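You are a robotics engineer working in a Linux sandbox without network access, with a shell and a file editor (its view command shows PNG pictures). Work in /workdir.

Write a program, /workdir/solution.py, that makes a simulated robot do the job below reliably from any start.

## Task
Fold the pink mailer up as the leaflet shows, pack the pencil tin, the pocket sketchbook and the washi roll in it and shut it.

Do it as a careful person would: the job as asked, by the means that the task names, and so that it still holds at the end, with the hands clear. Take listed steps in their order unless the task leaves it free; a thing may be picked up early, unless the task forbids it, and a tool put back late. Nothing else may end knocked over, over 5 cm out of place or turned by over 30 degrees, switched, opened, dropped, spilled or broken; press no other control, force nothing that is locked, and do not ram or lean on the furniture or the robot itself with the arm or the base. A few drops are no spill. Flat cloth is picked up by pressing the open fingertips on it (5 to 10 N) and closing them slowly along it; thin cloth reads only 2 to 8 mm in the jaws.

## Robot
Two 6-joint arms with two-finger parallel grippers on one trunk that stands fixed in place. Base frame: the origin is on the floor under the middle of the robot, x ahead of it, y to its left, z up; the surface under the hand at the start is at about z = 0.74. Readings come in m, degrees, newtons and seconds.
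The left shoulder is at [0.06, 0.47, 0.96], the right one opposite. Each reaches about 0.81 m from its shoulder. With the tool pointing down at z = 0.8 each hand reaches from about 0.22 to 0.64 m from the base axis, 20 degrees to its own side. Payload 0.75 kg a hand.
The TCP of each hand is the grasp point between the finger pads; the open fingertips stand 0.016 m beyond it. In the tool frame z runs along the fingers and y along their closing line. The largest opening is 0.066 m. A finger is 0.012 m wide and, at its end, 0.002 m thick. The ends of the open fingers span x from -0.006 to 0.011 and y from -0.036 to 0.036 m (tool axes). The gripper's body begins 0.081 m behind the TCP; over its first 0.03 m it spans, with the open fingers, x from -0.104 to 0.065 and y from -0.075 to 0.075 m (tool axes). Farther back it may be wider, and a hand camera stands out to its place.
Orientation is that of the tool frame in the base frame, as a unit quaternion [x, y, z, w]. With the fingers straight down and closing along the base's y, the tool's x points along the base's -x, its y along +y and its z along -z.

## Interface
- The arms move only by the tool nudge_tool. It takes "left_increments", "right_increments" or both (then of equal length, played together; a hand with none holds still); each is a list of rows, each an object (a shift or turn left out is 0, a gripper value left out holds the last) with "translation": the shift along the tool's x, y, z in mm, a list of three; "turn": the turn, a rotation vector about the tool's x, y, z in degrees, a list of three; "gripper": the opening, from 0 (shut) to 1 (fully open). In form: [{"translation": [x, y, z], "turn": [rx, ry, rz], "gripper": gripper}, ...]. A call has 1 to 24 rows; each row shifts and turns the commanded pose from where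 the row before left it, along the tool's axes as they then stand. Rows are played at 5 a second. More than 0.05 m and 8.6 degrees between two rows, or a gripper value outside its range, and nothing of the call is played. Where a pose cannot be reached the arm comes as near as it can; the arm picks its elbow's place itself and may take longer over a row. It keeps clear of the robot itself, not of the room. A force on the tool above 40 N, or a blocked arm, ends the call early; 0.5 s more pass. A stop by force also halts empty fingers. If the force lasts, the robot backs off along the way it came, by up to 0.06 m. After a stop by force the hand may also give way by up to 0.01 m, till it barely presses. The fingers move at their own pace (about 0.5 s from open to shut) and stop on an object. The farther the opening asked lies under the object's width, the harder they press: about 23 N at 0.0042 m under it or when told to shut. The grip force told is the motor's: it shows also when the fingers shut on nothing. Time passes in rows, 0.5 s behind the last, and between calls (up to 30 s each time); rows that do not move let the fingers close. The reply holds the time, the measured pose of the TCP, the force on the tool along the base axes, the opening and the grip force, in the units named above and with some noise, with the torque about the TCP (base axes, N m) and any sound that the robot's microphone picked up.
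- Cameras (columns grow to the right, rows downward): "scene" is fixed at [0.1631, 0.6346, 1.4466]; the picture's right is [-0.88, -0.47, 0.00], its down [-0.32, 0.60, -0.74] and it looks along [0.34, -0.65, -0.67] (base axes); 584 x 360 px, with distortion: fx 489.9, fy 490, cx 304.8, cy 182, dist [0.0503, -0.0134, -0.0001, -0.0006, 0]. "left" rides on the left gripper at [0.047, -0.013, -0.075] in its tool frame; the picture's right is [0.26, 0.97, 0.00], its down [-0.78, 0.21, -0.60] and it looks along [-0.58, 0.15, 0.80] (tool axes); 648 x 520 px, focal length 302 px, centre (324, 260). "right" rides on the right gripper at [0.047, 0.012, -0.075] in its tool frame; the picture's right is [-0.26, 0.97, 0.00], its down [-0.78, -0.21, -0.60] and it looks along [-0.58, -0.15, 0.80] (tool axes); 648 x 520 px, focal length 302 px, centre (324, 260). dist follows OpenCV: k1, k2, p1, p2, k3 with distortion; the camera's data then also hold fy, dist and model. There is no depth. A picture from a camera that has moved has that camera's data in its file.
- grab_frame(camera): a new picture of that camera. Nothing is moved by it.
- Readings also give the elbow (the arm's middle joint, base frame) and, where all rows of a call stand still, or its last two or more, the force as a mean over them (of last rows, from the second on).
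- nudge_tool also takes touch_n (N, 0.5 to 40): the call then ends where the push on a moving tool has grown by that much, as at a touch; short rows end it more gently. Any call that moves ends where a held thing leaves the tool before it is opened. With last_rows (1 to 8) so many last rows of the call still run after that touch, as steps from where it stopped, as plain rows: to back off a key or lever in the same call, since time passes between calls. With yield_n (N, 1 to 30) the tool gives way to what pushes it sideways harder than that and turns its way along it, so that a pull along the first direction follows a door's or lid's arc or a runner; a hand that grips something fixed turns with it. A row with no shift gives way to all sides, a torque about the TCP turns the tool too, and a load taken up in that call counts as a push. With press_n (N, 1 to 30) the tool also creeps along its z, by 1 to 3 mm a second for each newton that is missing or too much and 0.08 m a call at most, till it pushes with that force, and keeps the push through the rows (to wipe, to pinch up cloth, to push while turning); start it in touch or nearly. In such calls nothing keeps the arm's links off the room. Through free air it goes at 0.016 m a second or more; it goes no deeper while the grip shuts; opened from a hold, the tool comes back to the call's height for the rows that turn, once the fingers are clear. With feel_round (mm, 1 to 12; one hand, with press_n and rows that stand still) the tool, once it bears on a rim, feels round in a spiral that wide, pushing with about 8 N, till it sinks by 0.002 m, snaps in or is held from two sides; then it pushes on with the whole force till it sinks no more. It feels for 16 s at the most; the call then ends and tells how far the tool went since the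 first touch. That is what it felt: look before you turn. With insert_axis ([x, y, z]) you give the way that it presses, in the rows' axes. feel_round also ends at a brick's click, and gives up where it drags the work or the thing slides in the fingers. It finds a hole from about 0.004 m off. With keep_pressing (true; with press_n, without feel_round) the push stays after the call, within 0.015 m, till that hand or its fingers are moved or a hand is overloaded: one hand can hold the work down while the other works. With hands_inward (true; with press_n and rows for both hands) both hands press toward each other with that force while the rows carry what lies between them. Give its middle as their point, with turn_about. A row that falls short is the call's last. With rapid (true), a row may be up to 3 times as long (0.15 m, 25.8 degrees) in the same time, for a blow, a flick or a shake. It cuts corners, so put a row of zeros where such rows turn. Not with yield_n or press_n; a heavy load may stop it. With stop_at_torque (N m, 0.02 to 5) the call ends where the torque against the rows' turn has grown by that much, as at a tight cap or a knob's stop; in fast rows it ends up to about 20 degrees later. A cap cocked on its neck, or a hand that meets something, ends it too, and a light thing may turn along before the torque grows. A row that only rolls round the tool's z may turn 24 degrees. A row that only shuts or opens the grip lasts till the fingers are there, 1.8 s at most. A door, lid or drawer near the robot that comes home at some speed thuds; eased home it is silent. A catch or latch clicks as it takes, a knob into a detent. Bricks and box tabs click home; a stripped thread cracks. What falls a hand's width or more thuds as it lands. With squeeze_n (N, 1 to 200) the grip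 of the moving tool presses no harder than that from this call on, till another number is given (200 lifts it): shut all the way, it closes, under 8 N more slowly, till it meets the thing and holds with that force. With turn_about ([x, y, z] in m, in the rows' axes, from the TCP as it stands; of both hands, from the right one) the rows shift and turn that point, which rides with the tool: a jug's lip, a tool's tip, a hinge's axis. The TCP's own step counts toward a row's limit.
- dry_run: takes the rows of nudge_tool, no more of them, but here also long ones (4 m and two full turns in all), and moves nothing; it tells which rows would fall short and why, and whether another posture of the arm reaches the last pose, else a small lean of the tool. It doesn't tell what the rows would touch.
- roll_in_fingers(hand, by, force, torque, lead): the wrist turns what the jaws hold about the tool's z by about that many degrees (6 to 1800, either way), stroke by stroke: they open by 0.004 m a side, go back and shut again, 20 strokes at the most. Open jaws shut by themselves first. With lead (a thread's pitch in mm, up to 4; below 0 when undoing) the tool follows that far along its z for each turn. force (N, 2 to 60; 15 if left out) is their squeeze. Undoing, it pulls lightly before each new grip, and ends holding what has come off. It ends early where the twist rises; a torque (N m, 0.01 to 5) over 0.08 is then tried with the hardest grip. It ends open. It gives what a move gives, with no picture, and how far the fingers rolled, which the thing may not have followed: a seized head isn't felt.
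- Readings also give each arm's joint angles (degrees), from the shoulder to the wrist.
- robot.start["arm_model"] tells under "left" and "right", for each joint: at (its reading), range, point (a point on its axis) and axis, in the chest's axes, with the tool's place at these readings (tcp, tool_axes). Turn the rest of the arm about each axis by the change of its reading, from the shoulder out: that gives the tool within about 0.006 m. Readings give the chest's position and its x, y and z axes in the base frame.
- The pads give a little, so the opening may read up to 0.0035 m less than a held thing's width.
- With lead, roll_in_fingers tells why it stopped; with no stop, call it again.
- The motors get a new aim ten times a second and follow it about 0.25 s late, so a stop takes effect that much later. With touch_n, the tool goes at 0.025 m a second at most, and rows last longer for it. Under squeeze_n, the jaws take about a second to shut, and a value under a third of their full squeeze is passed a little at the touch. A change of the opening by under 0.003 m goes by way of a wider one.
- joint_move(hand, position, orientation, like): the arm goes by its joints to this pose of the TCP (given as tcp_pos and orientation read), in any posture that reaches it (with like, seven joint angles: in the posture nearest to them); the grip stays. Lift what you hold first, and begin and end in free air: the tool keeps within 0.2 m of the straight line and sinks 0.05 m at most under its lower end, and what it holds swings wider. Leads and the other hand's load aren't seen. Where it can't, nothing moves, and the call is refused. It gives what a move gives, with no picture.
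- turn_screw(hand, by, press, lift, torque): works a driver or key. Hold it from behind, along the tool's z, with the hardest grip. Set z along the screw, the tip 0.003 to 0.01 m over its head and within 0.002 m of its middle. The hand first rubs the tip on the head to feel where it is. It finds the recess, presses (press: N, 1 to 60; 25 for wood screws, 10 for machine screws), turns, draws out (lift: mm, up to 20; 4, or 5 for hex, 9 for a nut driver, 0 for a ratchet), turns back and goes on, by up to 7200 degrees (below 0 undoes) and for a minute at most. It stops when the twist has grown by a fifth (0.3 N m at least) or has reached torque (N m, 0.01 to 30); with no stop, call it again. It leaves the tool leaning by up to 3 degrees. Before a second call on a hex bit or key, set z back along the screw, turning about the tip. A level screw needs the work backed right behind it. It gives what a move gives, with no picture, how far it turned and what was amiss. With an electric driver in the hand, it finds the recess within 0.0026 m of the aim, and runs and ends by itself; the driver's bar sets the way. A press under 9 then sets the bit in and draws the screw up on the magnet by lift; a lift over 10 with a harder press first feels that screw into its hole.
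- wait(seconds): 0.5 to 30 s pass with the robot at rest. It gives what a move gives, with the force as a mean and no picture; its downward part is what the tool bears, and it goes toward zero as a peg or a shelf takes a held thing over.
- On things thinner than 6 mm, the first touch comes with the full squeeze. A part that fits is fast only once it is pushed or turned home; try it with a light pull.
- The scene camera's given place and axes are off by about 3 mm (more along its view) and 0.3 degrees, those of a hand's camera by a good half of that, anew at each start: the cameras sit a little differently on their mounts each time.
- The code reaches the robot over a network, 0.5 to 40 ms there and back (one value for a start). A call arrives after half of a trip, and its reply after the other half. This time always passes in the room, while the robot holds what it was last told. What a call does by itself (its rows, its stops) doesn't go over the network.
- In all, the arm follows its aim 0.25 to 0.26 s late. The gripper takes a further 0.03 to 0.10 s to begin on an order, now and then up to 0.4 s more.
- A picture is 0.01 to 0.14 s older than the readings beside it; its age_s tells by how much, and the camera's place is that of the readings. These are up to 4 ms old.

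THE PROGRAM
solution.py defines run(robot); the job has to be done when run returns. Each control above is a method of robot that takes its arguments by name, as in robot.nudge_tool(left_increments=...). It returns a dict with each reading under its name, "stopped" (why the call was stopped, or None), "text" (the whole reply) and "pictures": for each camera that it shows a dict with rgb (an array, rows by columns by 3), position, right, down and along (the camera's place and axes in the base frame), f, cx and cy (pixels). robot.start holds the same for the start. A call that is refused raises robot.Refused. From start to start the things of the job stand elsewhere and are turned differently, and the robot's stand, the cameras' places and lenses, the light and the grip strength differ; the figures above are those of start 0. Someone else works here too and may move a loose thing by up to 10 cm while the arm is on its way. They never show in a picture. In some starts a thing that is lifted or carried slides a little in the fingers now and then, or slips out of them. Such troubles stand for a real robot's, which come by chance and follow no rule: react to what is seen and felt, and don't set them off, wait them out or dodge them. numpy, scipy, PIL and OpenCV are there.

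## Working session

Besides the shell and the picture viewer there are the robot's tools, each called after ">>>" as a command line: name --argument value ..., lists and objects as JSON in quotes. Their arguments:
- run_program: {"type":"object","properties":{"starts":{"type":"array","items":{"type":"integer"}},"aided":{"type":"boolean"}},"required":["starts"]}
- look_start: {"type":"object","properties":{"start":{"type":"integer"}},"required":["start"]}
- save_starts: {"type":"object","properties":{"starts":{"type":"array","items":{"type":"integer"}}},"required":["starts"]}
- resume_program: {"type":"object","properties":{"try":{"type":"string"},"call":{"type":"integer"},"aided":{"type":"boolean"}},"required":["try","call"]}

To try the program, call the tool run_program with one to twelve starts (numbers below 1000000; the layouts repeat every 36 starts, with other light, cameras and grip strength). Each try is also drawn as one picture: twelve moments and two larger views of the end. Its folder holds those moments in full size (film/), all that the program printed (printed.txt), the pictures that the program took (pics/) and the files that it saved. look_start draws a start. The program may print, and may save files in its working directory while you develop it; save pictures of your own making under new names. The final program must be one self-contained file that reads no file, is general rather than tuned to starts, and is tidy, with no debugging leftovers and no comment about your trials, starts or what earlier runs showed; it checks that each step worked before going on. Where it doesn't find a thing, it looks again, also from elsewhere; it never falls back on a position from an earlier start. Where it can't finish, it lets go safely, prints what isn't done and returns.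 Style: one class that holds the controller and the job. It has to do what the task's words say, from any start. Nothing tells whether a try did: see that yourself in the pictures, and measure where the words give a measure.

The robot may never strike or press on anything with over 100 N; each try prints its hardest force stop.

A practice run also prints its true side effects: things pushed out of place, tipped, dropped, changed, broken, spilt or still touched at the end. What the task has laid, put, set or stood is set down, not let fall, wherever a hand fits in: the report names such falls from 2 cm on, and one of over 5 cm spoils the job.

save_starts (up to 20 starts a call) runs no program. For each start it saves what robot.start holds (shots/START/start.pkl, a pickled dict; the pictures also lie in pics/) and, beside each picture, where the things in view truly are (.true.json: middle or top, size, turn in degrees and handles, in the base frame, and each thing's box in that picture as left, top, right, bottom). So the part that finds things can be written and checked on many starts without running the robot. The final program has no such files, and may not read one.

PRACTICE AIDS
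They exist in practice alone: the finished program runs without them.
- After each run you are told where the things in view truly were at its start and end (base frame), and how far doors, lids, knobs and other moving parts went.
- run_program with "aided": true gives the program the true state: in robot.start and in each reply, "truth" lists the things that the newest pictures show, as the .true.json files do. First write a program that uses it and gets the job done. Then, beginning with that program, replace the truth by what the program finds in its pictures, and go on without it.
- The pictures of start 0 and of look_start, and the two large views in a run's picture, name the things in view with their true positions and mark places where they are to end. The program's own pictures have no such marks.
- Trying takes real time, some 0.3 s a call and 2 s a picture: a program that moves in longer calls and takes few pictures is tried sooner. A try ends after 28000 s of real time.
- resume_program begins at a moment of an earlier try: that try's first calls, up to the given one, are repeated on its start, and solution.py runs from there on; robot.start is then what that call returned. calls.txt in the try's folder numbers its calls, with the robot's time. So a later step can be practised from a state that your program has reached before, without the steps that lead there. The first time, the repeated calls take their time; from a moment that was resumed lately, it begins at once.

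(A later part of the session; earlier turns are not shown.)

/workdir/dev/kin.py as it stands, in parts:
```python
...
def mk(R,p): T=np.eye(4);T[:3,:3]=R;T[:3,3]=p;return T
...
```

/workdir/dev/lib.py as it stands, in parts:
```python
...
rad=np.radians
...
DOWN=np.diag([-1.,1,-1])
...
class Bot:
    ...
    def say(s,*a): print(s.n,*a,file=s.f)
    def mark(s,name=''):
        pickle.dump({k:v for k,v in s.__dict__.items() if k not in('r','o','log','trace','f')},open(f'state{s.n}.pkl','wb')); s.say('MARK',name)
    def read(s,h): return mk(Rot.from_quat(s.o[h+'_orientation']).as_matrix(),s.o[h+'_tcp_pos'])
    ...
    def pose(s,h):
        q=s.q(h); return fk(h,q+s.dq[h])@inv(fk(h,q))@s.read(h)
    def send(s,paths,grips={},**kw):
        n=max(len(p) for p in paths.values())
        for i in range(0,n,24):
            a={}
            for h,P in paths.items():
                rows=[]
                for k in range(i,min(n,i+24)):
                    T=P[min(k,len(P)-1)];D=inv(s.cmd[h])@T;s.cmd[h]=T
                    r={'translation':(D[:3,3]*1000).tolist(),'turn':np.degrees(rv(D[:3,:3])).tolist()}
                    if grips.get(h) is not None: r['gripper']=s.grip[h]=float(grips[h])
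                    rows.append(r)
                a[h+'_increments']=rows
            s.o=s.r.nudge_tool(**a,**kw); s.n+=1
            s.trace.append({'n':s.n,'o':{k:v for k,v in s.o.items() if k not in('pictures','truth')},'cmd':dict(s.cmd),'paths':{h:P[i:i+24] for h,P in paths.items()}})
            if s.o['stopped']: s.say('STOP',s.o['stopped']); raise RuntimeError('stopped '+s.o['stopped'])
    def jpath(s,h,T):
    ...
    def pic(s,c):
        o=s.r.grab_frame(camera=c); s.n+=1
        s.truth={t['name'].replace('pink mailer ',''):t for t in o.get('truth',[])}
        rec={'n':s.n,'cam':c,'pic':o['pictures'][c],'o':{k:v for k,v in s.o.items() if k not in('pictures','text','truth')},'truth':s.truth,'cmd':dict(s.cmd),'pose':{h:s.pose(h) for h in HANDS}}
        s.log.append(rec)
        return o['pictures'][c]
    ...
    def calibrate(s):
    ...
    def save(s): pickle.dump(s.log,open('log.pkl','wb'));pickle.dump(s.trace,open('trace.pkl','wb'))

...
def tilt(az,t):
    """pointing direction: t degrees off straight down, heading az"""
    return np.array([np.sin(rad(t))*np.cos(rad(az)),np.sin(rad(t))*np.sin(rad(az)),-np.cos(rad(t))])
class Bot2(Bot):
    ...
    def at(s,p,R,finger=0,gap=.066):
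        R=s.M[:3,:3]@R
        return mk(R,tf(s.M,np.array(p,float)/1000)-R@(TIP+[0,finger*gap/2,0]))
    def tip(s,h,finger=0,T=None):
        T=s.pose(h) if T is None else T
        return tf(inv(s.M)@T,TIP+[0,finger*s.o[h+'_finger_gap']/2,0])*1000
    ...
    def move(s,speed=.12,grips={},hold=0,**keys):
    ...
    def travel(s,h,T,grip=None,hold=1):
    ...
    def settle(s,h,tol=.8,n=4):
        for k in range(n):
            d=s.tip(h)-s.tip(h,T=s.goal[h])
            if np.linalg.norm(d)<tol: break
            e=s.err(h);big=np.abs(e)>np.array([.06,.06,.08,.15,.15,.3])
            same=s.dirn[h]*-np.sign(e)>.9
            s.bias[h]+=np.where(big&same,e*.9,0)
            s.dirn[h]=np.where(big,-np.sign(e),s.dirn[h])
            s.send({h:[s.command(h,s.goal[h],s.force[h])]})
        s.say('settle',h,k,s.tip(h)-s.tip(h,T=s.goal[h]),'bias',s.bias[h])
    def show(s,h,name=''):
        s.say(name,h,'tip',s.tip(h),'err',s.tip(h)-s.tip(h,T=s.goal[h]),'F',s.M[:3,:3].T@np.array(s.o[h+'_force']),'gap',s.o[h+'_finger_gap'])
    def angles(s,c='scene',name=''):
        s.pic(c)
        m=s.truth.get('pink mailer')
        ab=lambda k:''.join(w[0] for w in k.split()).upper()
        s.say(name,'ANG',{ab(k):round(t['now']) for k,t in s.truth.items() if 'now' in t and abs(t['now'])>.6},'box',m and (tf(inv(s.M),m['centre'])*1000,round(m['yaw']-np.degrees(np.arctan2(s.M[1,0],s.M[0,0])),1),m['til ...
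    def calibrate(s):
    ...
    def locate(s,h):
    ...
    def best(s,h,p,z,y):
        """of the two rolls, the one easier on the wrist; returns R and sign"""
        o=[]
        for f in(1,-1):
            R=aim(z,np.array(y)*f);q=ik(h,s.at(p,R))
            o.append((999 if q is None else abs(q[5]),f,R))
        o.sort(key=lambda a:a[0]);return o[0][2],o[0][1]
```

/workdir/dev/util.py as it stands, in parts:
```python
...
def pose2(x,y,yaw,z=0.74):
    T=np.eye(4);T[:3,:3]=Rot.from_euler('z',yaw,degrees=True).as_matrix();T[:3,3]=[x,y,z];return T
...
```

View /workdir/view/lay0.png

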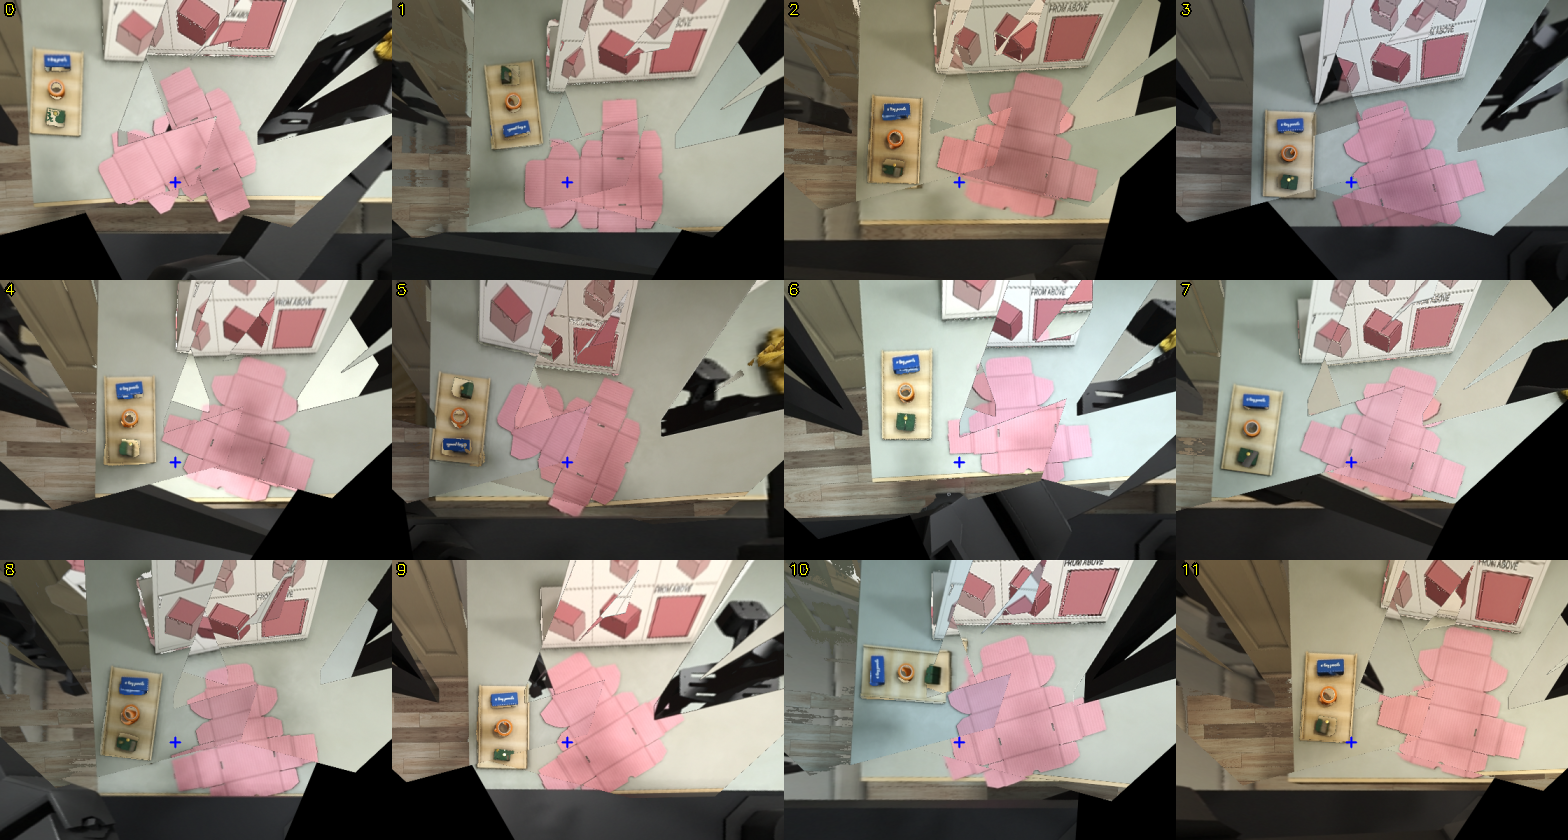

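```bash
cd /workdir; cat > dev/box.py <<'EOF'
import numpy as np
from scipy.spatial.transform import Rotation as Rot
def sym(P): return P+[(-x,y) for x,y in P[::-1]]
def mir(P,sx=1,sy=1): return [(x*sx,y*sy) for x,y in P]
EAR=[(80,54.5),(123,54.5),(127.1,58),(127.1,96.3),(102.7,110.7),(80,112.4)]
WING=[(72,116),(84,119.3),(97.3,126.6),(112.4,140.7),(125.8,159),(125.8,188.3),(72,207.7)]
PAN={'base':(None,None,None,sym([(83.2,-51.5),(83.2,51.5)])),
 'FW':('base',(0,-51.5),(0,-1),sym([(80,-51.5),(80,-114.3)])),
 'BW':('base',(0,51.5),(0,1),sym([(80,51.5),(80,114.6)])),
 'L':('BW',(0,114.6),(0,1),sym([(72,114.6),(72,214.4)])),
 'TF':('L',(0,214.4),(0,1),sym([(67.3,214.4),(67.3,252),(64.4,261),(57.7,267.3),(49,270.5)]))}
for n,s in(('R',1),('L',-1)):
    PAN[n+'FE']=('FW',(80*s,0),(s,0),mir(EAR,s,-1));PAN[n+'BE']=('BW',(80*s,0),(s,0),mir(EAR,s))
    PAN[n+'LW']=('L',(72*s,0),(s,0),mir(WING,s))
    PAN[n+'OW']=('base',(83.2*s,0),(s,0),mir([(83.2,-53),(146.4,-53),(146.4,53),(83.2,53)],s))
    PAN[n+'WT']=(n+'OW',(146.4*s,0),(s,0),mir([(146.4,-48.5),(153.1,-48.7),(153.1,48.7),(146.4,48.5)],s))
    PAN[n+'IW']=(n+'WT',(153.1*s,0),(s,0),mir([(153.1,-48.7),(214,-45.9),(214,45.9),(153.1,48.7)],s))
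def ppose(n,A):
    par,h,d,_=PAN[n]
    if par is None: return np.eye(4)
    T=np.eye(4);R=Rot.from_rotvec(np.cross([*d,0],[0,0,1])*np.radians(A.get(n,0))).as_matrix();c=np.array([*h,1.5])
    T[:3,:3]=R;T[:3,3]=c-R@c
    return ppose(par,A)@T
def on(n,p,**A):
    T=ppose(n,A);return T[:3,:3]@np.array(p,float)+T[:3,3]
EOF
cat >> dev/lib.py <<'EOF'
from box import *
class Bot3(Bot2):
    def wait(s,t): s.o=s.r.wait(seconds=t);s.n+=1
    def up(s,h,d=.06,grip=None):
        T=s.goal[h].copy();T[2,3]=s.pose(h)[2,3]+d;s.move(.1,{h:grip},**{h:T})
    def hold(s,h,p,az,tl,y,F=15):
        R,f=s.best(h,[*p,40],tilt(az,tl),y)
        s.travel(h,s.at([*p,110],R),0)
        s.move(**{h:s.at([*p,12],R)});s.settle(h)
        s.move(.03,**{h:[s.at([*p,4.5],R),(s.at([*p,4],R),[0,0,-F])]},hold=1);s.show(h,'hold')
    def truthM(s,c='scene'):
        s.pic(c);m=s.truth['pink mailer'];s.M=pose2(*m['centre'][:2],m['yaw'])
EOF
cat > solution.py <<'EOF'
import sys; sys.path.insert(0,'/workdir/dev')
from lib import *
def run(robot):
    b=Bot3(robot)
    try:
        b.calibrate()
        b.travel('right',mk(DOWN,[.33,-.36,1.0]))
        b.hold('left',(-40,35),-15,35,[0,1,0]);b.mark('held')
        RR,f=b.best('right',[45,-118,40],tilt(90,8),[0,-1,0])
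        b.travel('right',b.at([45,-118,90],RR,f),1)
        b.move(right=b.at([45,-118,6],RR,f));b.settle('right');b.mark('ready')
        b.move(.02,right=b.at([45,-118,0],RR,f));b.say('touch',b.tip('right',f))
        z0=b.tip('right',f)[2];N=5
        b.move(.02,right=(b.at([45,-114.3,z0],RR,f),[0,N,0]));b.say('push',b.tip('right',f))
        K=[]
        for a in range(3,25,3):
            c,s=np.cos(rad(a)),np.sin(rad(a));K.append((b.at([45,-51.5-62.8*c,z0+62.8*s],RR,f),[0,N*c,-N*s]))
        b.move(.05,right=K);b.say('24',b.tip('right',f));b.angles('right')
        b.mark('24')
    finally: b.save()
EOF
```

```text
(no output)
```

>>> run_program --starts '[29]' --aided true

```text
start 29: the program ran to its end; ended at 61 s after 36 calls; force stops 0; side effects: parcel is still touched; picture: runs/011_start29/film.png
truly, at the start (base frame, m): pink mailer middle [0.366, -0.065, 0.741], turned -102.0 degrees; pencil tin middle [0.52, 0.273, 0.754], turned -90.0 degrees; pink mailer inside top [0.37, -0.066, 0.743], turned -102.0 degrees; pocket sketchbook middle [0.367, 0.285, 0.754], turned -11.0 degrees; washi roll middle [0.445, 0.279, 0.754], turned -95.0 degrees; pink mailer front wall middle [0.286, -0.048, 0.741], turned to 0.0 degrees (shut 90.0, open 0.0); pink mailer back wall middle [0.448, -0.083, 0.741], turned to -0.0 degrees (shut 90.0, open 0.0); pink mailer right outer wall middle [0.342, -0.178, 0.741], turned to -0.0 degrees (shut 90.0, open 0.0); pink mailer right front ear middle [0.265, -0.148, 0.741], turned to -0.0 degrees (shut 90.0, open 0.0); order board middle [0.445, 0.279, 0.745], turned -95.0 degrees; pink mailer left front ear middle [0.308, 0.052, 0.741], turned to -0.0 degrees (shut 90.0, open 0.0);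 pink mailer left outer wall middle [0.39, 0.047, 0.741], turned to -0.0 degrees (shut 90.0, open 0.0); pink mailer right back ear middle [0.425, -0.182, 0.741], turned to 0.0 degrees (shut 90.0, open 0.0); pink mailer right wall top middle [0.335, -0.212, 0.741], turned to -0.0 degrees (shut 90.0, open 0.0); pink mailer left back ear middle [0.468, 0.018, 0.741], turned to 0.0 degrees (shut 90.0, open 0.0); pink mailer left wall top middle [0.398, 0.081, 0.741], turned to -0.0 degrees (shut 90.0, open 0.0)
truly, at the end (base frame, m): pink mailer middle [0.368, -0.066, 0.741], turned -101.0 degrees; pencil tin middle [0.52, 0.273, 0.754], turned -90.0 degrees; pink mailer inside top [0.372, -0.067, 0.743], turned -101.0 degrees; pocket sketchbook middle [0.367, 0.285, 0.754], turned -11.0 degrees; washi roll middle [0.445, 0.279, 0.754], turned -95.0 degrees; pink mailer front wall middle [0.287, -0.05, 0.742], turned to 1.0 degrees (shut 90.0, open 0.0); pink mailer back wall middle [0.449, -0.082, 0.741], turned to 0.0 degrees (shut 90.0, open 0.0); pink mailer left back ear middle [0.468, 0.019, 0.742], turned to 0.0 degrees (shut 90.0, open 0.0); pink mailer right front ear middle [0.268, -0.151, 0.742], turned to 0.0 degrees (shut 90.0, open 0.0); pink mailer left outer wall middle [0.39, 0.047, 0.741], turned to 0.0 degrees (shut 90.0, open 0.0); pink mailer right outer wall middle [0.346, -0.179, 0.742], turned to 0.2 degrees (shut 90.0, open 0.0); pink mailer left wall top middle [0.397, 0.081, 0.742], turned to -0.0 degrees (shut 90.0, open 0.0); pink mailer left front ear middle [0.308, 0.05, 0.742], turned to 0.0 degrees (shut 90.0, open 0.0); pink mailer lid middle [0.529, -0.098, 0.742], turned to -0.0 degrees (shut 90.0, open 0.0); pink mailer left lid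 wing middle [0.547, -0.004, 0.742], turned to 0.0 degrees (shut 90.0, open 0.0); pink mailer left inner wall middle [0.403, 0.114, 0.742], turned to -0.0 degrees (shut 90.0, open 0.0)
truly, parts that move: pink mailer front wall turns from 90 (shut) to 0 (open) degrees: 0 at the start, 0 to 1 on the way, 1 at the end; pink mailer back wall turns from 90 (shut) to 0 (open) degrees: -0 at the start, -0 to 0.1 on the way, 0 at the end; pink mailer right outer wall turns from 90 (shut) to 0 (open) degrees: -0 at the start, -0 to 0.2 on the way, 0.2 at the end; pink mailer right front ear turns from 90 (shut) to 0 (open) degrees: -0 at the start, -0 to -0 on the way, 0 at the end; pink mailer left front ear turns from 90 (shut) to 0 (open) degrees: -0 at the start, -0 to -0 on the way, 0 at the end; pink mailer left outer wall turns from 90 (shut) to 0 (open) degrees: -0 at the start, -0 to -0 on the way, 0 at the end; pink mailer right back ear turns from 90 (shut) to 0 (open) degrees: 0 at the start, 0 to 0 on the way, 0 at the end; pink mailer right wall top turns from 90 (shut) to 0 (open) degrees: -0 at the start, -0 to -0 on the way, -0 at the end
```

```bash
cd /workdir; cat $(ls -d runs/* | tail -1)/out.txt
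```

```text
3 view right 144 144 0.2206892507611477
5 view right 107 109 0.17459281626307263
7 view right 123 123 0.25285241044304163
9 view right 137 140 0.15718534855917024
12 view left 141 142 0.17241093981317124
14 view left 106 107 0.11545158861680484
16 view left 110 112 0.26068120355043
18 view left 131 132 0.1803160114914899
18 calib [ 0.19  0.19  0.04 -2.73  0.81  0.18  0.46  1.22 -0.33  0.1   0.18  0.13] [ 0.84 -0.08 -0.28  0.44 -1.62  0.82  0.75 -0.01  2.52 -0.01  0.06  0.03] [-5.45  0.05  0.22] 76.88083101083794
25 settle left 3 [-0.56  1.24  2.17] bias [ 0.    1.37 -0.8  -0.64  0.31  0.34]
26 hold left tip [-41.1   37.07   4.93] err [-1.1   2.07  0.93] F [ 0.21  0.45 17.8 ] gap 0.0001
26 MARK held
32 settle right 3 [ 0.19 -1.21  0.49] bias [ 0.    0.29 -0.07  0.    0.    0.  ]
32 MARK ready
33 touch [  43.92 -118.52    0.28]
34 push [  44.64 -112.6     0.14]
35 24 [ 49.18 -94.22  25.28]
36  ANG {'FW': 1} box (array([6.02, 2.09, 1.  ]), np.float64(0.8), 0)
36 MARK 24
```

```bash
cd /workdir; cat >> dev/lib.py <<'EOF'
    def ang(s,c,n):
        s.pic(c)
        for k,t in s.truth.items():
            if ''.join(w[0] for w in k.split()).upper()==n and 'now' in t: return t['now']
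EOF
cat > solution.py <<'EOF'
import sys; sys.path.insert(0,'/workdir/dev')
from lib import *
def run(robot):
    b=Bot3(robot,('011_start29',36))
    try:
        b.up('right',.08);b.up('left',.05);b.locate('right')
        b.hold('left',(22,42),-30,40,[0,1,0],20)
        X=22
        for tl,D,N in((8,5,5),(0,5,5),(20,5,5),(8,5,9),(35,10,8),(-4,5,5)):
            RR,f=b.best('right',[X,-118,40],tilt(90,tl),[0,-1,0])
            b.move(right=b.at([X,-120,25],RR,f),grips={'right':1})
            b.move(right=b.at([X,-120,5],RR,f));b.settle('right')
            b.move(.02,right=[b.at([X,-120,0],RR,f),(b.at([X,-120,0],RR,f),[0,0,-D])]);t0=b.tip('right',f);z0=t0[2]
            b.move(.02,right=[(b.at([X,-114.3,z0],RR,f),[0,N+D*.5,-D])],hold=1);t1=b.tip('right',f);a1=b.ang('right','FW')
            b.move(.02,right=[(b.at([X,-114.3,z0],RR,f),[0,N,0])],hold=1);t2=b.tip('right',f);a2=b.ang('right','FW')
            b.move(.04,right=[(b.at([X,-114.3,z0+5],RR,f),[0,N,0])]);t3=b.tip('right',f);a3=b.ang('right','FW')
            b.wait(2);a4=b.ang('right','FW');t4=b.tip('right',f)
            b.say((tl,D,N),'touch',t0,'push',t1,a1,'unload',t2,a2,'lift',t3,a3,'later',t4,a4)
            b.move(.04,right=[b.at([X,-120,z0+6],RR,f),b.at([X,-120,50],RR,f)],hold=1);b.locate('right')
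        b.mark('x')
    finally: b.save()
EOF
```

```text
(no output)
```

>>> resume_program --try "011_start29" --call 36 --aided true

```text
start 29: the program crashed; ended at 64 s after 3 calls; force stops 0; side effects: none; picture: runs/012_start29/film.png
truly, at the start (base frame, m): pink mailer middle [0.366, -0.065, 0.741], turned -102.0 degrees; pencil tin middle [0.52, 0.273, 0.754], turned -90.0 degrees; pink mailer inside top [0.37, -0.066, 0.743], turned -102.0 degrees; pocket sketchbook middle [0.367, 0.285, 0.754], turned -11.0 degrees; washi roll middle [0.445, 0.279, 0.754], turned -95.0 degrees; pink mailer front wall middle [0.286, -0.048, 0.741], turned to 0.0 degrees (shut 90.0, open 0.0); pink mailer back wall middle [0.448, -0.083, 0.741], turned to -0.0 degrees (shut 90.0, open 0.0); pink mailer right outer wall middle [0.342, -0.178, 0.741], turned to -0.0 degrees (shut 90.0, open 0.0); pink mailer right front ear middle [0.265, -0.148, 0.741], turned to -0.0 degrees (shut 90.0, open 0.0); order board middle [0.445, 0.279, 0.745], turned -95.0 degrees; pink mailer left front ear middle [0.308, 0.052, 0.741], turned to -0.0 degrees (shut 90.0, open 0.0); pink mailer left outer wall middle [0.39, 0.047, 0.741], turned to -0.0 degrees (shut 90.0, open 0.0); pink mailer right back ear middle [0.425, -0.182, 0.741], turned to 0.0 degrees (shut 90.0, open 0.0); pink mailer right wall top middle [0.335, -0.212, 0.741], turned to -0.0 degrees (shut 90.0, open 0.0); pink mailer left back ear middle [0.468, 0.018, 0.741], turned to 0.0 degrees (shut 90.0, open 0.0); pink mailer left wall top middle [0.398, 0.081, 0.741], turned to -0.0 degrees (shut 90.0, open 0.0)
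truly, at the end (base frame, m): pink mailer middle [0.366, -0.063, 0.742], turned -101.0 degrees; pencil tin middle [0.52, 0.273, 0.754], turned -90.0 degrees; pink mailer inside top [0.369, -0.063, 0.743], turned -101.0 degrees; pocket sketchbook middle [0.367, 0.285, 0.754], turned -11.0 degrees; washi roll middle [0.445, 0.279, 0.754], turned -95.0 degrees; pink mailer back wall middle [0.447, -0.079, 0.741], turned to 0.0 degrees (shut 90.0, open 0.0); pink mailer left back ear middle [0.465, 0.022, 0.742], turned to 0.0 degrees (shut 90.0, open 0.0); pink mailer left outer wall middle [0.388, 0.05, 0.742], turned to 0.0 degrees (shut 90.0, open 0.0); pink mailer left wall top middle [0.394, 0.084, 0.742], turned to -0.0 degrees (shut 90.0, open 0.0); pink mailer front wall middle [0.284, -0.047, 0.742], turned to 0.9 degrees (shut 90.0, open 0.0); pink mailer right front ear middle [0.266, -0.148, 0.742], turned to 0.0 degrees (shut 90.0, open 0.0); pink mailer left front ear middle [0.305, 0.054, 0.742], turned to 0.0 degrees (shut 90.0, open 0.0); pink mailer lid middle [0.527, -0.094, 0.742], turned to 0.0 degrees (shut 90.0, open 0.0); pink mailer left lid wing middle [0.545, -0.001, 0.742], turned to 0.0 degrees (shut 90.0, open 0.0); pink mailer left inner wall middle [0.401, 0.118, 0.742], turned to -0.0 degrees (shut 90.0, open 0.0); pink mailer right outer wall middle [0.343, -0.176, 0.742], turned to 0.1 degrees (shut 90.0, open 0.0)
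truly, parts that move: pink mailer front wall turns from 90 (shut) to 0 (open) degrees: 0 at the start, 0 to 1 on the way, 0.9 at the end; pink mailer back wall turns from 90 (shut) to 0 (open) degrees: -0 at the start, -0 to 0.1 on the way, 0 at the end; pink mailer right outer wall turns from 90 (shut) to 0 (open) degrees: -0 at the start, -0 to 0.2 on the way, 0.1 at the end; pink mailer right front ear turns from 90 (shut) to 0 (open) degrees: -0 at the start, -0 to -0 on the way, 0 at the end; pink mailer left front ear turns from 90 (shut) to 0 (open) degrees: -0 at the start, -0 to -0 on the way, 0 at the end; pink mailer left outer wall turns from 90 (shut) to 0 (open) degrees: -0 at the start, -0 to -0 on the way, 0 at the end; pink mailer right back ear turns from 90 (shut) to 0 (open) degrees: 0 at the start, 0 to 0 on the way, 0 at the end; pink mailer right wall top turns from 90 (shut) to 0 (open) degrees: -0 at the start, -0 to -0 on the way, -0 at the end
Traceback (most recent call last):
  File "solution.py", line 7, in run
    b.hold('left',(22,42),-30,40,[0,1,0],20)
    ~~~~~~^^^^^^^^^^^^^^^^^^^^^^^^^^^^^^^^^^
  File "/workdir/dev/lib.py", line 220, in hold
    s.travel(h,s.at([*p,110],R),0)
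    ~~~~~~~~^^^^^^^^^^^^^^^^^^^^^^
  File "/workdir/dev/lib.py", line 156, in travel
    if q1 is None: raise RuntimeError(f'unreachable {h} {T[:3,3]}')
                   ^^^^^^^^^^^^^^^^^^^^^^^^^^^^^^^^^^^^^^^^^^^^^^^^
RuntimeError: unreachable left [ 0.41 -0.08  0.86]
```

```bash
cd /workdir; grep -v settle $(ls -d runs/* | tail -1)/out.txt
```

```text
39 locate 127 131 [-0.12 -2.4 ] 1.08
```

```bash
cd /workdir; sed -i "s/b.hold('left',(22,42),-30,40,\[0,1,0\],20)/b.hold('left',(22,35),5,40,[0,1,0],20)/; s/    finally: b.save()/    except Exception: import traceback; b.say(traceback.format_exc()[-600:])\n    finally: b.save()/" solution.py
```

```text
(no output)
```

>>> resume_program --try "011_start29" --call 36 --aided true

```text
start 29: the program ran to its end; ended at 128 s after 80 calls; force stops 0; side effects: parcel is still touched; picture: runs/013_start29/film.png
truly, at the start (base frame, m): pink mailer middle [0.366, -0.065, 0.741], turned -102.0 degrees; pencil tin middle [0.52, 0.273, 0.754], turned -90.0 degrees; pink mailer inside top [0.37, -0.066, 0.743], turned -102.0 degrees; pocket sketchbook middle [0.367, 0.285, 0.754], turned -11.0 degrees; washi roll middle [0.445, 0.279, 0.754], turned -95.0 degrees; pink mailer front wall middle [0.286, -0.048, 0.741], turned to 0.0 degrees (shut 90.0, open 0.0); pink mailer back wall middle [0.448, -0.083, 0.741], turned to -0.0 degrees (shut 90.0, open 0.0); pink mailer right outer wall middle [0.342, -0.178, 0.741], turned to -0.0 degrees (shut 90.0, open 0.0); pink mailer right front ear middle [0.265, -0.148, 0.741], turned to -0.0 degrees (shut 90.0, open 0.0); order board middle [0.445, 0.279, 0.745], turned -95.0 degrees; pink mailer left front ear middle [0.308, 0.052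, 0.741], turned to -0.0 degrees (shut 90.0, open 0.0); pink mailer left outer wall middle [0.39, 0.047, 0.741], turned to -0.0 degrees (shut 90.0, open 0.0); pink mailer right back ear middle [0.425, -0.182, 0.741], turned to 0.0 degrees (shut 90.0, open 0.0); pink mailer right wall top middle [0.335, -0.212, 0.741], turned to -0.0 degrees (shut 90.0, open 0.0); pink mailer left back ear middle [0.468, 0.018, 0.741], turned to 0.0 degrees (shut 90.0, open 0.0); pink mailer left wall top middle [0.398, 0.081, 0.741], turned to -0.0 degrees (shut 90.0, open 0.0)
truly, at the end (base frame, m): pink mailer middle [0.366, -0.063, 0.741], turned -101.0 degrees; pencil tin middle [0.52, 0.273, 0.754], turned -90.0 degrees; pink mailer inside top [0.37, -0.064, 0.743], turned -101.0 degrees; pocket sketchbook middle [0.367, 0.285, 0.754], turned -11.0 degrees; washi roll middle [0.445, 0.279, 0.754], turned -95.0 degrees; pink mailer back wall middle [0.448, -0.079, 0.741], turned to 0.0 degrees (shut 90.0, open 0.0); pink mailer front wall middle [0.285, -0.047, 0.742], turned to 1.1 degrees (shut 90.0, open 0.0); pink mailer right back ear middle [0.427, -0.18, 0.742], turned to 0.1 degrees (shut 90.0, open 0.0); pink mailer right front ear middle [0.267, -0.148, 0.742], turned to 0.0 degrees (shut 90.0, open 0.0); pink mailer right outer wall middle [0.344, -0.176, 0.742], turned to 0.1 degrees (shut 90.0, open 0.0); pink mailer left back ear middle [0.466, 0.022, 0.742], turned to 0.1 degrees (shut 90.0, open 0.0); pink mailer left front ear middle [0.306, 0.053, 0.742], turned to 0.0 degrees (shut 90.0, open 0.0); pink mailer left outer wall middle [0.389, 0.049, 0.742], turned to 0.0 degrees (shut 90.0, open 0.0); pink mailer lid middle [0.528, -0.095, 0.742], turned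 to -0.0 degrees (shut 90.0, open 0.0); pink mailer right lid wing middle [0.509, -0.188, 0.742], turned to 0.0 degrees (shut 90.0, open 0.0); pink mailer left wall top middle [0.395, 0.084, 0.742], turned to -0.0 degrees (shut 90.0, open 0.0)
truly, parts that move: pink mailer front wall turns from 90 (shut) to 0 (open) degrees: 0 at the start, 0 to 6 on the way, 1.1 at the end; pink mailer back wall turns from 90 (shut) to 0 (open) degrees: -0 at the start, -0 to -0 on the way, 0 at the end; pink mailer right outer wall turns from 90 (shut) to 0 (open) degrees: -0 at the start, -0 to 0.2 on the way, 0.1 at the end; pink mailer right front ear turns from 90 (shut) to 0 (open) degrees: -0 at the start, -0 to -0 on the way, 0 at the end; pink mailer left front ear turns from 90 (shut) to 0 (open) degrees: -0 at the start, -0 to -0 on the way, 0 at the end; pink mailer left outer wall turns from 90 (shut) to 0 (open) degrees: -0 at the start, -0 to -0 on the way, 0 at the end; pink mailer right back ear turns from 90 (shut) to 0 (open) degrees: 0 at the start, 0 to 0.1 on the way, 0.1 at the end; pink mailer right wall top turns from 90 (shut) to 0 (open) degrees: -0 at the start, -0 to -0 on the way, -0 at the end
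```

```bash
cd /workdir; grep -v settle $(ls -d runs/* | tail -1)/out.txt
```

```text
39 locate 128 132 [-0.77 -2.67] 1.17
46 hold left tip [22.63 34.39  5.54] err [ 0.63 -0.61  1.54] F [-3.29 -2.55 28.2 ] gap 0.0
60 (8, 5, 5) touch [  19.95 -120.86   -0.19] push [  18.99 -117.98   -0.02] 1.0 unload [  20.18 -111.99   -0.27] 1.0 lift [  20.17 -111.98    4.57] 5.2 later [  19.97 -111.58    5.38] 6.0
62 locate 66 69 [0.84 1.16] -0.12
77 (0, 5, 5) touch [  20.63 -122.47    2.71] push [ 28.94 -88.39   3.04] 0.0 unload [ 24.65 -95.36   4.63] 0.0 lift [ 23.13 -94.78   9.96] 0.0 later [ 23.17 -94.91  10.9 ] 0.0
79 locate 64 66 [-0.16 -0.12] -0.01
94 (20, 5, 5) touch [  21.95 -121.35   21.12] push [ 28.51 -91.45  39.84] 0.0 unload [ 22.01 -97.3   44.37] 0.0 lift [ 22.3  -96.99  48.01] 0.0 later [ 21.39 -96.89  48.77] 0.0
96 locate 104 109 [ 1.08 -0.23] 0.17
111 (8, 5, 9) touch [  24.05 -120.86   -0.29] push [  23.89 -112.45    0.03] 0.0 unload [  23.91 -112.23   -0.06] -0.0 lift [  24.03 -112.48    1.68] 1.6 later [  23.49 -112.15    2.55] 2.3
113 locate 64 65 [-1.58  0.74] -0.27
115 ettle('right')
                                        ~~~~~~~~^^^^^^^^^
    s.send({h:[s.command(h,s.goal[h],s.force[h])]})
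    ~~~~~~^^^^^^^^^^^^^^^^^^^^^^^^^^^^^^^^^^^^^^^^^
  File "/workdir/dev/lib.py", line 49, in send
    s.o=s.r.nudge_tool(**a,**kw); s.n+=1
        ~~~~~~~~~~~~~~^^^^^^^^^^
           ~~~~~~~~~~~~^^
Refused: row 1 steps farther than a row can; nothing moved
```

```bash
cd /workdir; cat runs/013_start29/out.txt | grep settle; python3 - <<'EOF'
import pickle,numpy as np
np.set_printoptions(precision=1,suppress=True,linewidth=200)
tr=pickle.load(open('runs/013_start29/trace.pkl','rb'))
for t in tr:
    if t['n'] in(48,54,63,64,65,66,80,81,114): print(t['n'],t['o']['right_joint angles'],t['o']['text'][:0], [l for l in t['o']['text'].split('\n') if ':' not in l[:22]][:3])
print(tr[-1]['o']['text'])
EOF
```

```text
45 settle left 3 [-0.71 -2.07 -1.23] bias [ 0.    0.58 -0.69 -0.99 -0.    0.81]
51 settle right 3 [-0.58 -0.27  0.09] bias [ 0.08  0.18  0.03 -0.48  0.02  0.  ]
68 settle right 3 [-3.19 -1.26  1.72] bias [ 0.08  0.33 -0.08 -0.29  0.02  0.  ]
85 settle right 3 [ 0.04 -1.39 16.27] bias [ 0.8  -7.37  0.28  1.61  6.71 -2.42]
102 settle right 3 [ 2.2  -0.77 -2.07] bias [  1.18 -10.76   1.37  -0.92   8.54   0.52]
  File "/workdir/dev/lib.py", line 172, in settle
48 [65.2, 37.5, 0.0, 93.9, -11.6, 49.3, -7.0]  ["right joints allow a turn about the tool's z of: [180.0, -160.0]"]
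63 [61.2, 36.8, 0.0, 91.2, -0.6, 53.9, -17.6]  ["right joints allow a turn about the tool's z of: [190.0, -150.0]"]
64 [61.2, 39.1, 0.0, 91.4, -0.3, 51.3, -17.8]  ["right joints allow a turn about the tool's z of: [190.0, -150.0]"]
65 [61.2, 39.3, 0.0, 91.7, -0.4, 51.1, -18.0]  ["right joints allow a turn about the tool's z of: [190.0, -150.0]"]
66 [61.4, 39.3, 0.0, 91.9, -0.8, 51.0, -18.0]  ["right joints allow a turn about the tool's z of: [190.0, -150.0]"]
80 [70.8, 34.4, 0.0, 96.6, -26.8, 51.4, 9.3]  ["right joints allow a turn about the tool's z of: [160.0, -180.0]"]
81 [70.8, 34.8, 0.0, 96.6, -27.3, 51.0, 9.5]  ["right hand out of reach, approached as far as the arm can: row 1 (row 1: the arm would meet the robot's body; short by 0.016 m and 0.0 degrees)", "right joints allow a turn about the tool's z of: [150.0, -10.0]"]
114 [72.5, 34.4, 0.0, 95.7, -28.0, 54.2, 8.1]  ["right hand out of reach, approached as far as the arm can: row 4 (row 4: the arm would meet the robot's body; short by 0.005 m and 5.0 degrees)", "right joints allow a turn about the tool's z of: [160.0, -180.0]"]
time_s: 127.5
left_tcp_pos: [0.3989, -0.0847, 0.7668]
left_orientation: [0.703, 0.614, -0.257, 0.251]
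left_force: [0.1, 1.0, 27.4]
left_moment: [-0.05, -0.02, 0.0]
left_finger_gap: 0.0
left_grasp_force: 25.3
left_joint angles: [50.3, 58.8, 0.0, 61.2, 49.1, 38.2, -81.4]
left_elbow: [0.241, 0.2457, 1.0644]
right_tcp_pos: [0.2663, -0.0682, 0.7959]
right_orientation: [-0.642, 0.741, -0.169, 0.096]
right_force: [0.0, 0.8, 1.9]
right_moment: [-0.04, 0.03, -0.06]
right_finger_gap: 0.066
right_grasp_force: 0.0
right_joint angles: [72.5, 34.4, 0.0, 95.8, -28.0, 54.2, 8.1]
right_elbow: [0.1275, -0.2623, 1.1742]
right hand out of reach, approached as far as the arm can: row 1 (row 1: the arm would meet the robot's body; short by 0.019 m and 1.0 degrees)
right joints allow a turn about the tool's z of: [160.0, -180.0]
chest position: [-0.0002, -0.0001, 0.9599]
chest axes: [[1.0, 0.0, 0.0004], [0.0, 1.0, -0.0001], [-0.0004, 0.0001, 1.0]]
```

View /workdir/runs/013_start29/film.png

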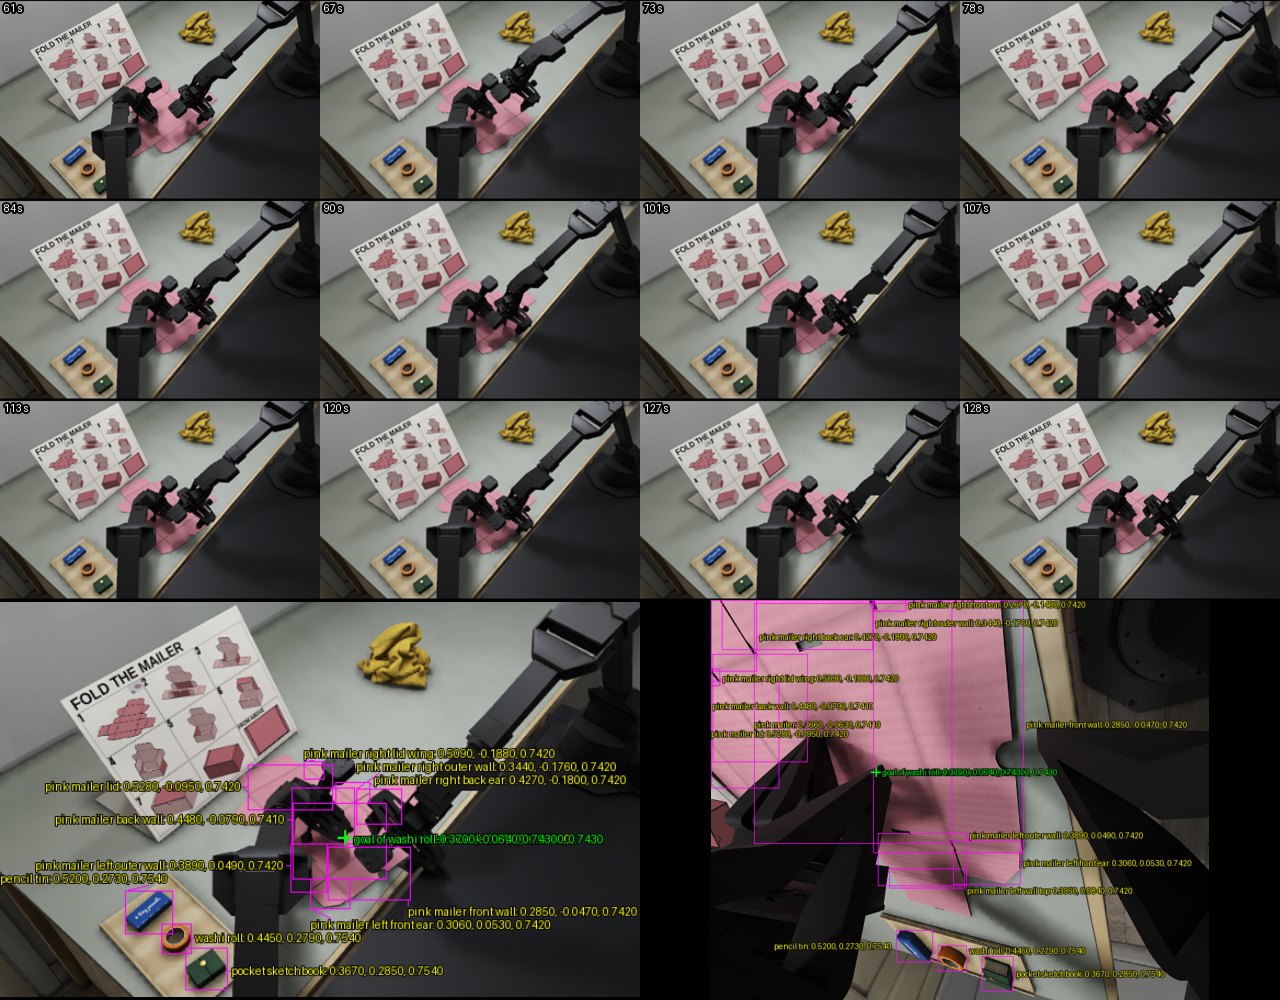

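```bash
cd /workdir; python3 - <<'EOF'
import re
s=open('dev/lib.py').read()
s=s.replace("            if s.o['stopped']:","            for l in s.o['text'].split('\\n'):\n                if ':' not in l[:22] and 'joints allow' not in l or 'sound' in l or 'heard' in l: s.say('NOTE',l[:200])\n            if s.o['stopped']:")
s=s.replace("s.bias[h]+=np.where(big&same,e*.9,0)","s.bias[h]=np.clip(s.bias[h]+np.where(big&same,e*.9,0),-1,1)")
s+='''
def guarded(f):
    def run(robot):
        import traceback
        box=[]
        try: f(robot,box)
        except Exception: box[0].say(traceback.format_exc()[-700:]);box[0].mark('crash')
        finally: box[0].save()
    return run
'''
open('dev/lib.py','w').write(s)
EOF
cat > solution.py <<'EOF'
import sys; sys.path.insert(0,'/workdir/dev')
from lib import *
@guarded
def run(robot,box):
        b=Bot3(robot,('011_start29',36));box.append(b)
        b.up('right',.08);b.up('left',.05);b.locate('right')
        b.hold('left',(5,38),5,42,[0,1,0],20)
        X=25;tl,D,N=5,4,5
        RR,f=b.best('right',[X,-118,40],tilt(90,tl),[0,-1,0])
        b.move(right=b.at([X,-118,25],RR,f),grips={'right':1})
        b.move(right=b.at([X,-118,5],RR,f));b.settle('right')
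        b.move(.02,right=[b.at([X,-118,0],RR,f),(b.at([X,-118,0],RR,f),[0,0,-D])]);t0=b.tip('right',f);z0=t0[2]
        b.move(.02,right=[(b.at([X,-114.3,z0],RR,f),[0,N,-D]),(b.at([X,-114.3,z0],RR,f),[0,N,0])],hold=1);t1=b.tip('right',f)
        K=[];r=-51.5-t1[1]
        for a in range(3,31,3):
            c,s=np.cos(rad(a)),np.sin(rad(a));K.append((b.at([X,-51.5-r*c,z0+r*s],RR,f),[0,N*c,-N*s]))
        b.move(.03,right=K);b.say(t0,t1,b.tip('right',f));b.angles('right')
        b.move(.05,right=[b.at([X,-51.5-(r+5)*c,z0+(r+5)*s],RR,f),b.at([X,-120,20],RR,f),b.at([X,-120,3],RR,f)]);b.angles('right','rel')
        b.mark('rel')
        dn=np.array([0,np.sin(rad(tl+5)),-np.cos(rad(tl+5))])
        def P(a):
            p=on('FW',[X,-114.3,0],FW=a)+dn*10 if a<80 else on('FW',[X,-104.3,0],FW=a)
            return b.at(p,RR,f)
        cur=12
        def go(a,hold=1):
            nonlocal cur
            b.move(.06,right=[P(x) for x in np.linspace(cur,a,12)],hold=hold);cur=a
        for top,w in ((95,0),(95,10),(95,30),(95,90),(120,0),(135,0),(150,0)):
            go(top);b.show('right',(top,w));b.angles('right')
            while w>0: b.wait(min(w,30));w-=30
            go(35);b.angles('right','released');b.mark()
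EOF
```

```text
(no output)
```

>>> resume_program --try "011_start29" --call 36 --aided true

```text
start 29: the program ran to its end; ended at 79 s after 18 calls; force stops 1, the hardest at 40 N; side effects: none; picture: runs/014_start29/film.png
truly, at the start (base frame, m): pink mailer middle [0.366, -0.065, 0.741], turned -102.0 degrees; pencil tin middle [0.52, 0.273, 0.754], turned -90.0 degrees; pink mailer inside top [0.37, -0.066, 0.743], turned -102.0 degrees; pocket sketchbook middle [0.367, 0.285, 0.754], turned -11.0 degrees; washi roll middle [0.445, 0.279, 0.754], turned -95.0 degrees; pink mailer front wall middle [0.286, -0.048, 0.741], turned to 0.0 degrees (shut 90.0, open 0.0); pink mailer back wall middle [0.448, -0.083, 0.741], turned to -0.0 degrees (shut 90.0, open 0.0); pink mailer right outer wall middle [0.342, -0.178, 0.741], turned to -0.0 degrees (shut 90.0, open 0.0); pink mailer right front ear middle [0.265, -0.148, 0.741], turned to -0.0 degrees (shut 90.0, open 0.0); order board middle [0.445, 0.279, 0.745], turned -95.0 degrees; pink mailer left front ear middle [0.308, 0.052, 0.741], turned to -0.0 degrees (shut 90.0, open 0.0); pink mailer left outer wall middle [0.39, 0.047, 0.741], turned to -0.0 degrees (shut 90.0, open 0.0); pink mailer right back ear middle [0.425, -0.182, 0.741], turned to 0.0 degrees (shut 90.0, open 0.0); pink mailer right wall top middle [0.335, -0.212, 0.741], turned to -0.0 degrees (shut 90.0, open 0.0); pink mailer left back ear middle [0.468, 0.018, 0.741], turned to 0.0 degrees (shut 90.0, open 0.0); pink mailer left wall top middle [0.398, 0.081, 0.741], turned to -0.0 degrees (shut 90.0, open 0.0)
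truly, at the end (base frame, m): pink mailer middle [0.368, -0.064, 0.742], turned -101.0 degrees; pencil tin middle [0.52, 0.273, 0.754], turned -90.0 degrees; pocket sketchbook middle [0.367, 0.285, 0.754], turned -11.0 degrees; washi roll middle [0.445, 0.279, 0.754], turned -95.0 degrees; pink mailer front wall middle [0.286, -0.049, 0.742], turned to 0.9 degrees (shut 90.0, open 0.0); pink mailer back wall middle [0.449, -0.079, 0.742], turned to 0.0 degrees (shut 90.0, open 0.0); pink mailer right front ear middle [0.269, -0.15, 0.742], turned to 0.0 degrees (shut 90.0, open 0.0); pink mailer left back ear middle [0.467, 0.022, 0.742], turned to 0.0 degrees (shut 90.0, open 0.0); pink mailer right back ear middle [0.429, -0.18, 0.742], turned to 0.1 degrees (shut 90.0, open 0.0); pink mailer left outer wall middle [0.389, 0.049, 0.742], turned to 0.2 degrees (shut 90.0, open 0.0); pink mailer left front ear middle [0.306, 0.052, 0.742], turned to 0.0 degrees (shut 90.0, open 0.0); pink mailer right outer wall middle [0.346, -0.177, 0.742], turned to 0.1 degrees (shut 90.0, open 0.0); pink mailer lid middle [0.529, -0.094, 0.742], turned to -0.0 degrees (shut 90.0, open 0.0); pink mailer left wall top middle [0.395, 0.083, 0.742], turned to -0.0 degrees (shut 90.0, open 0.0); pink mailer left lid wing middle [0.547, -0.001, 0.742], turned to 0.0 degrees (shut 90.0, open 0.0); pink mailer right lid wing middle [0.512, -0.188, 0.742], turned to 0.0 degrees (shut 90.0, open 0.0)
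truly, parts that move: pink mailer front wall turns from 90 (shut) to 0 (open) degrees: 0 at the start, 0 to 1 on the way, 0.9 at the end; pink mailer back wall turns from 90 (shut) to 0 (open) degrees: -0 at the start, -0 to -0 on the way, 0 at the end; pink mailer right outer wall turns from 90 (shut) to 0 (open) degrees: -0 at the start, -0 to 0.2 on the way, 0.1 at the end; pink mailer right front ear turns from 90 (shut) to 0 (open) degrees: -0 at the start, -0 to -0 on the way, 0 at the end; pink mailer left front ear turns from 90 (shut) to 0 (open) degrees: -0 at the start, -0 to -0 on the way, 0 at the end; pink mailer left outer wall turns from 90 (shut) to 0 (open) degrees: -0 at the start, -0 to 0.2 on the way, 0.2 at the end; pink mailer right back ear turns from 90 (shut) to 0 (open) degrees: 0 at the start, 0 to 0.1 on the way, 0.1 at the end; pink mailer right wall top turns from 90 (shut) to 0 (open) degrees: -0 at the start, -0 to -0 on the way, -0 at the end
```

```bash
cd /workdir; grep -v settle $(ls -d runs/* | tail -1)/out.txt
```

```text
39 locate 128 132 [-0.77 -2.67] 1.17
46 hold left tip [ 5.84 38.8   5.5 ] err [0.84 0.8  1.5 ] F [-3.65 -3.33 28.8 ] gap 0.0
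54 NOTE stopped in row 3 (left hand): the force on the tool passed its limit at 40 N (the readings are from after the stop); the commanded pose is now the measured one
54 STOP stopped in row 3 (left hand): the force on the tool passed its limit at 40 N (the readings are from after the stop); the commanded pose is now the measured one
54 ,[0,N,-D]),(b.at([X,-114.3,z0],RR,f),[0,N,0])],hold=1);t1=b.tip('right',f)
    ~~~~~~^^^^^^^^^^^^^^^^^^^^^^^^^^^^^^^^^^^^^^^^^^^^^^^^^^^^^^^^^^^^^^^^^^^^^^^^^^^^^^^^^^^^^^^^^^^
  File "/workdir/dev/lib.py", line 155, in move
    s.send(paths,grips)
    ~~~~~~^^^^^^^^^^^^^
  File "/workdir/dev/lib.py", line 53, in send
    if s.o['stopped']: s.say('STOP',s.o['stopped']); raise RuntimeError('stopped '+s.o['stopped'])
                                                     ^^^^^^^^^^^^^^^^^^^^^^^^^^^^^^^^^^^^^^^^^^^^^
RuntimeError: stopped stopped in row 3 (left hand): the force on the tool passed its limit at 40 N (the readings are from after the stop); the commanded pose is now the measured one

54 MARK crash
```

```bash
cd /workdir; sed -i "s/b.hold('left',(5,38),5,42,\[0,1,0\],20)/b.hold('left',(10,38),5,36,[0,1,0],12)/; s/X=25;tl,D,N=5,4,5/X=22;tl,D,N=6,4,4/" solution.py
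```

```text
(no output)
```

>>> resume_program --try "011_start29" --call 36 --aided true

```text
start 29: the program ran to its end; ended at 81 s after 19 calls; force stops 1, the hardest at 40 N; side effects: none; picture: runs/015_start29/film.png
truly, at the start (base frame, m): pink mailer middle [0.366, -0.065, 0.741], turned -102.0 degrees; pencil tin middle [0.52, 0.273, 0.754], turned -90.0 degrees; pink mailer inside top [0.37, -0.066, 0.743], turned -102.0 degrees; pocket sketchbook middle [0.367, 0.285, 0.754], turned -11.0 degrees; washi roll middle [0.445, 0.279, 0.754], turned -95.0 degrees; pink mailer front wall middle [0.286, -0.048, 0.741], turned to 0.0 degrees (shut 90.0, open 0.0); pink mailer back wall middle [0.448, -0.083, 0.741], turned to -0.0 degrees (shut 90.0, open 0.0); pink mailer right outer wall middle [0.342, -0.178, 0.741], turned to -0.0 degrees (shut 90.0, open 0.0); pink mailer right front ear middle [0.265, -0.148, 0.741], turned to -0.0 degrees (shut 90.0, open 0.0); order board middle [0.445, 0.279, 0.745], turned -95.0 degrees; pink mailer left front ear middle [0.308, 0.052, 0.741], turned to -0.0 degrees (shut 90.0, open 0.0); pink mailer left outer wall middle [0.39, 0.047, 0.741], turned to -0.0 degrees (shut 90.0, open 0.0); pink mailer right back ear middle [0.425, -0.182, 0.741], turned to 0.0 degrees (shut 90.0, open 0.0); pink mailer right wall top middle [0.335, -0.212, 0.741], turned to -0.0 degrees (shut 90.0, open 0.0); pink mailer left back ear middle [0.468, 0.018, 0.741], turned to 0.0 degrees (shut 90.0, open 0.0); pink mailer left wall top middle [0.398, 0.081, 0.741], turned to -0.0 degrees (shut 90.0, open 0.0)
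truly, at the end (base frame, m): pink mailer middle [0.366, -0.063, 0.742], turned -100.0 degrees; pencil tin middle [0.52, 0.273, 0.754], turned -90.0 degrees; pocket sketchbook middle [0.367, 0.285, 0.754], turned -11.0 degrees; washi roll middle [0.445, 0.279, 0.754], turned -95.0 degrees; pink mailer front wall middle [0.284, -0.048, 0.742], turned to 0.1 degrees (shut 90.0, open 0.0); pink mailer back wall middle [0.447, -0.078, 0.741], turned to 0.0 degrees (shut 90.0, open 0.0); pink mailer right front ear middle [0.267, -0.149, 0.742], turned to 0.0 degrees (shut 90.0, open 0.0); pink mailer right back ear middle [0.427, -0.179, 0.742], turned to 0.0 degrees (shut 90.0, open 0.0); pink mailer left back ear middle [0.464, 0.023, 0.742], turned to 0.0 degrees (shut 90.0, open 0.0); pink mailer right outer wall middle [0.345, -0.176, 0.742], turned to 0.1 degrees (shut 90.0, open 0.0); pink mailer left front ear middle [0.304, 0.052, 0.742], turned to 0.0 degrees (shut 90.0, open 0.0); pink mailer left outer wall middle [0.386, 0.05, 0.742], turned to 0.1 degrees (shut 90.0, open 0.0); pink mailer lid middle [0.527, -0.093, 0.742], turned to -0.0 degrees (shut 90.0, open 0.0); pink mailer right lid wing middle [0.51, -0.186, 0.742], turned to 0.0 degrees (shut 90.0, open 0.0); pink mailer left wall top middle [0.392, 0.084, 0.742], turned to -0.0 degrees (shut 90.0, open 0.0); pink mailer left lid wing middle [0.544, 0.001, 0.742], turned to 0.0 degrees (shut 90.0, open 0.0)
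truly, parts that move: pink mailer front wall turns from 90 (shut) to 0 (open) degrees: 0 at the start, 0 to 1 on the way, 0.1 at the end; pink mailer back wall turns from 90 (shut) to 0 (open) degrees: -0 at the start, -0 to -0 on the way, 0 at the end; pink mailer right outer wall turns from 90 (shut) to 0 (open) degrees: -0 at the start, -0 to 0.2 on the way, 0.1 at the end; pink mailer right front ear turns from 90 (shut) to 0 (open) degrees: -0 at the start, -0 to -0 on the way, 0 at the end; pink mailer left front ear turns from 90 (shut) to 0 (open) degrees: -0 at the start, -0 to -0 on the way, 0 at the end; pink mailer left outer wall turns from 90 (shut) to 0 (open) degrees: -0 at the start, -0 to 0.1 on the way, 0.1 at the end; pink mailer right back ear turns from 90 (shut) to 0 (open) degrees: 0 at the start, 0 to 0 on the way, 0 at the end; pink mailer right wall top turns from 90 (shut) to 0 (open) degrees: -0 at the start, -0 to -0 on the way, -0 at the end
```

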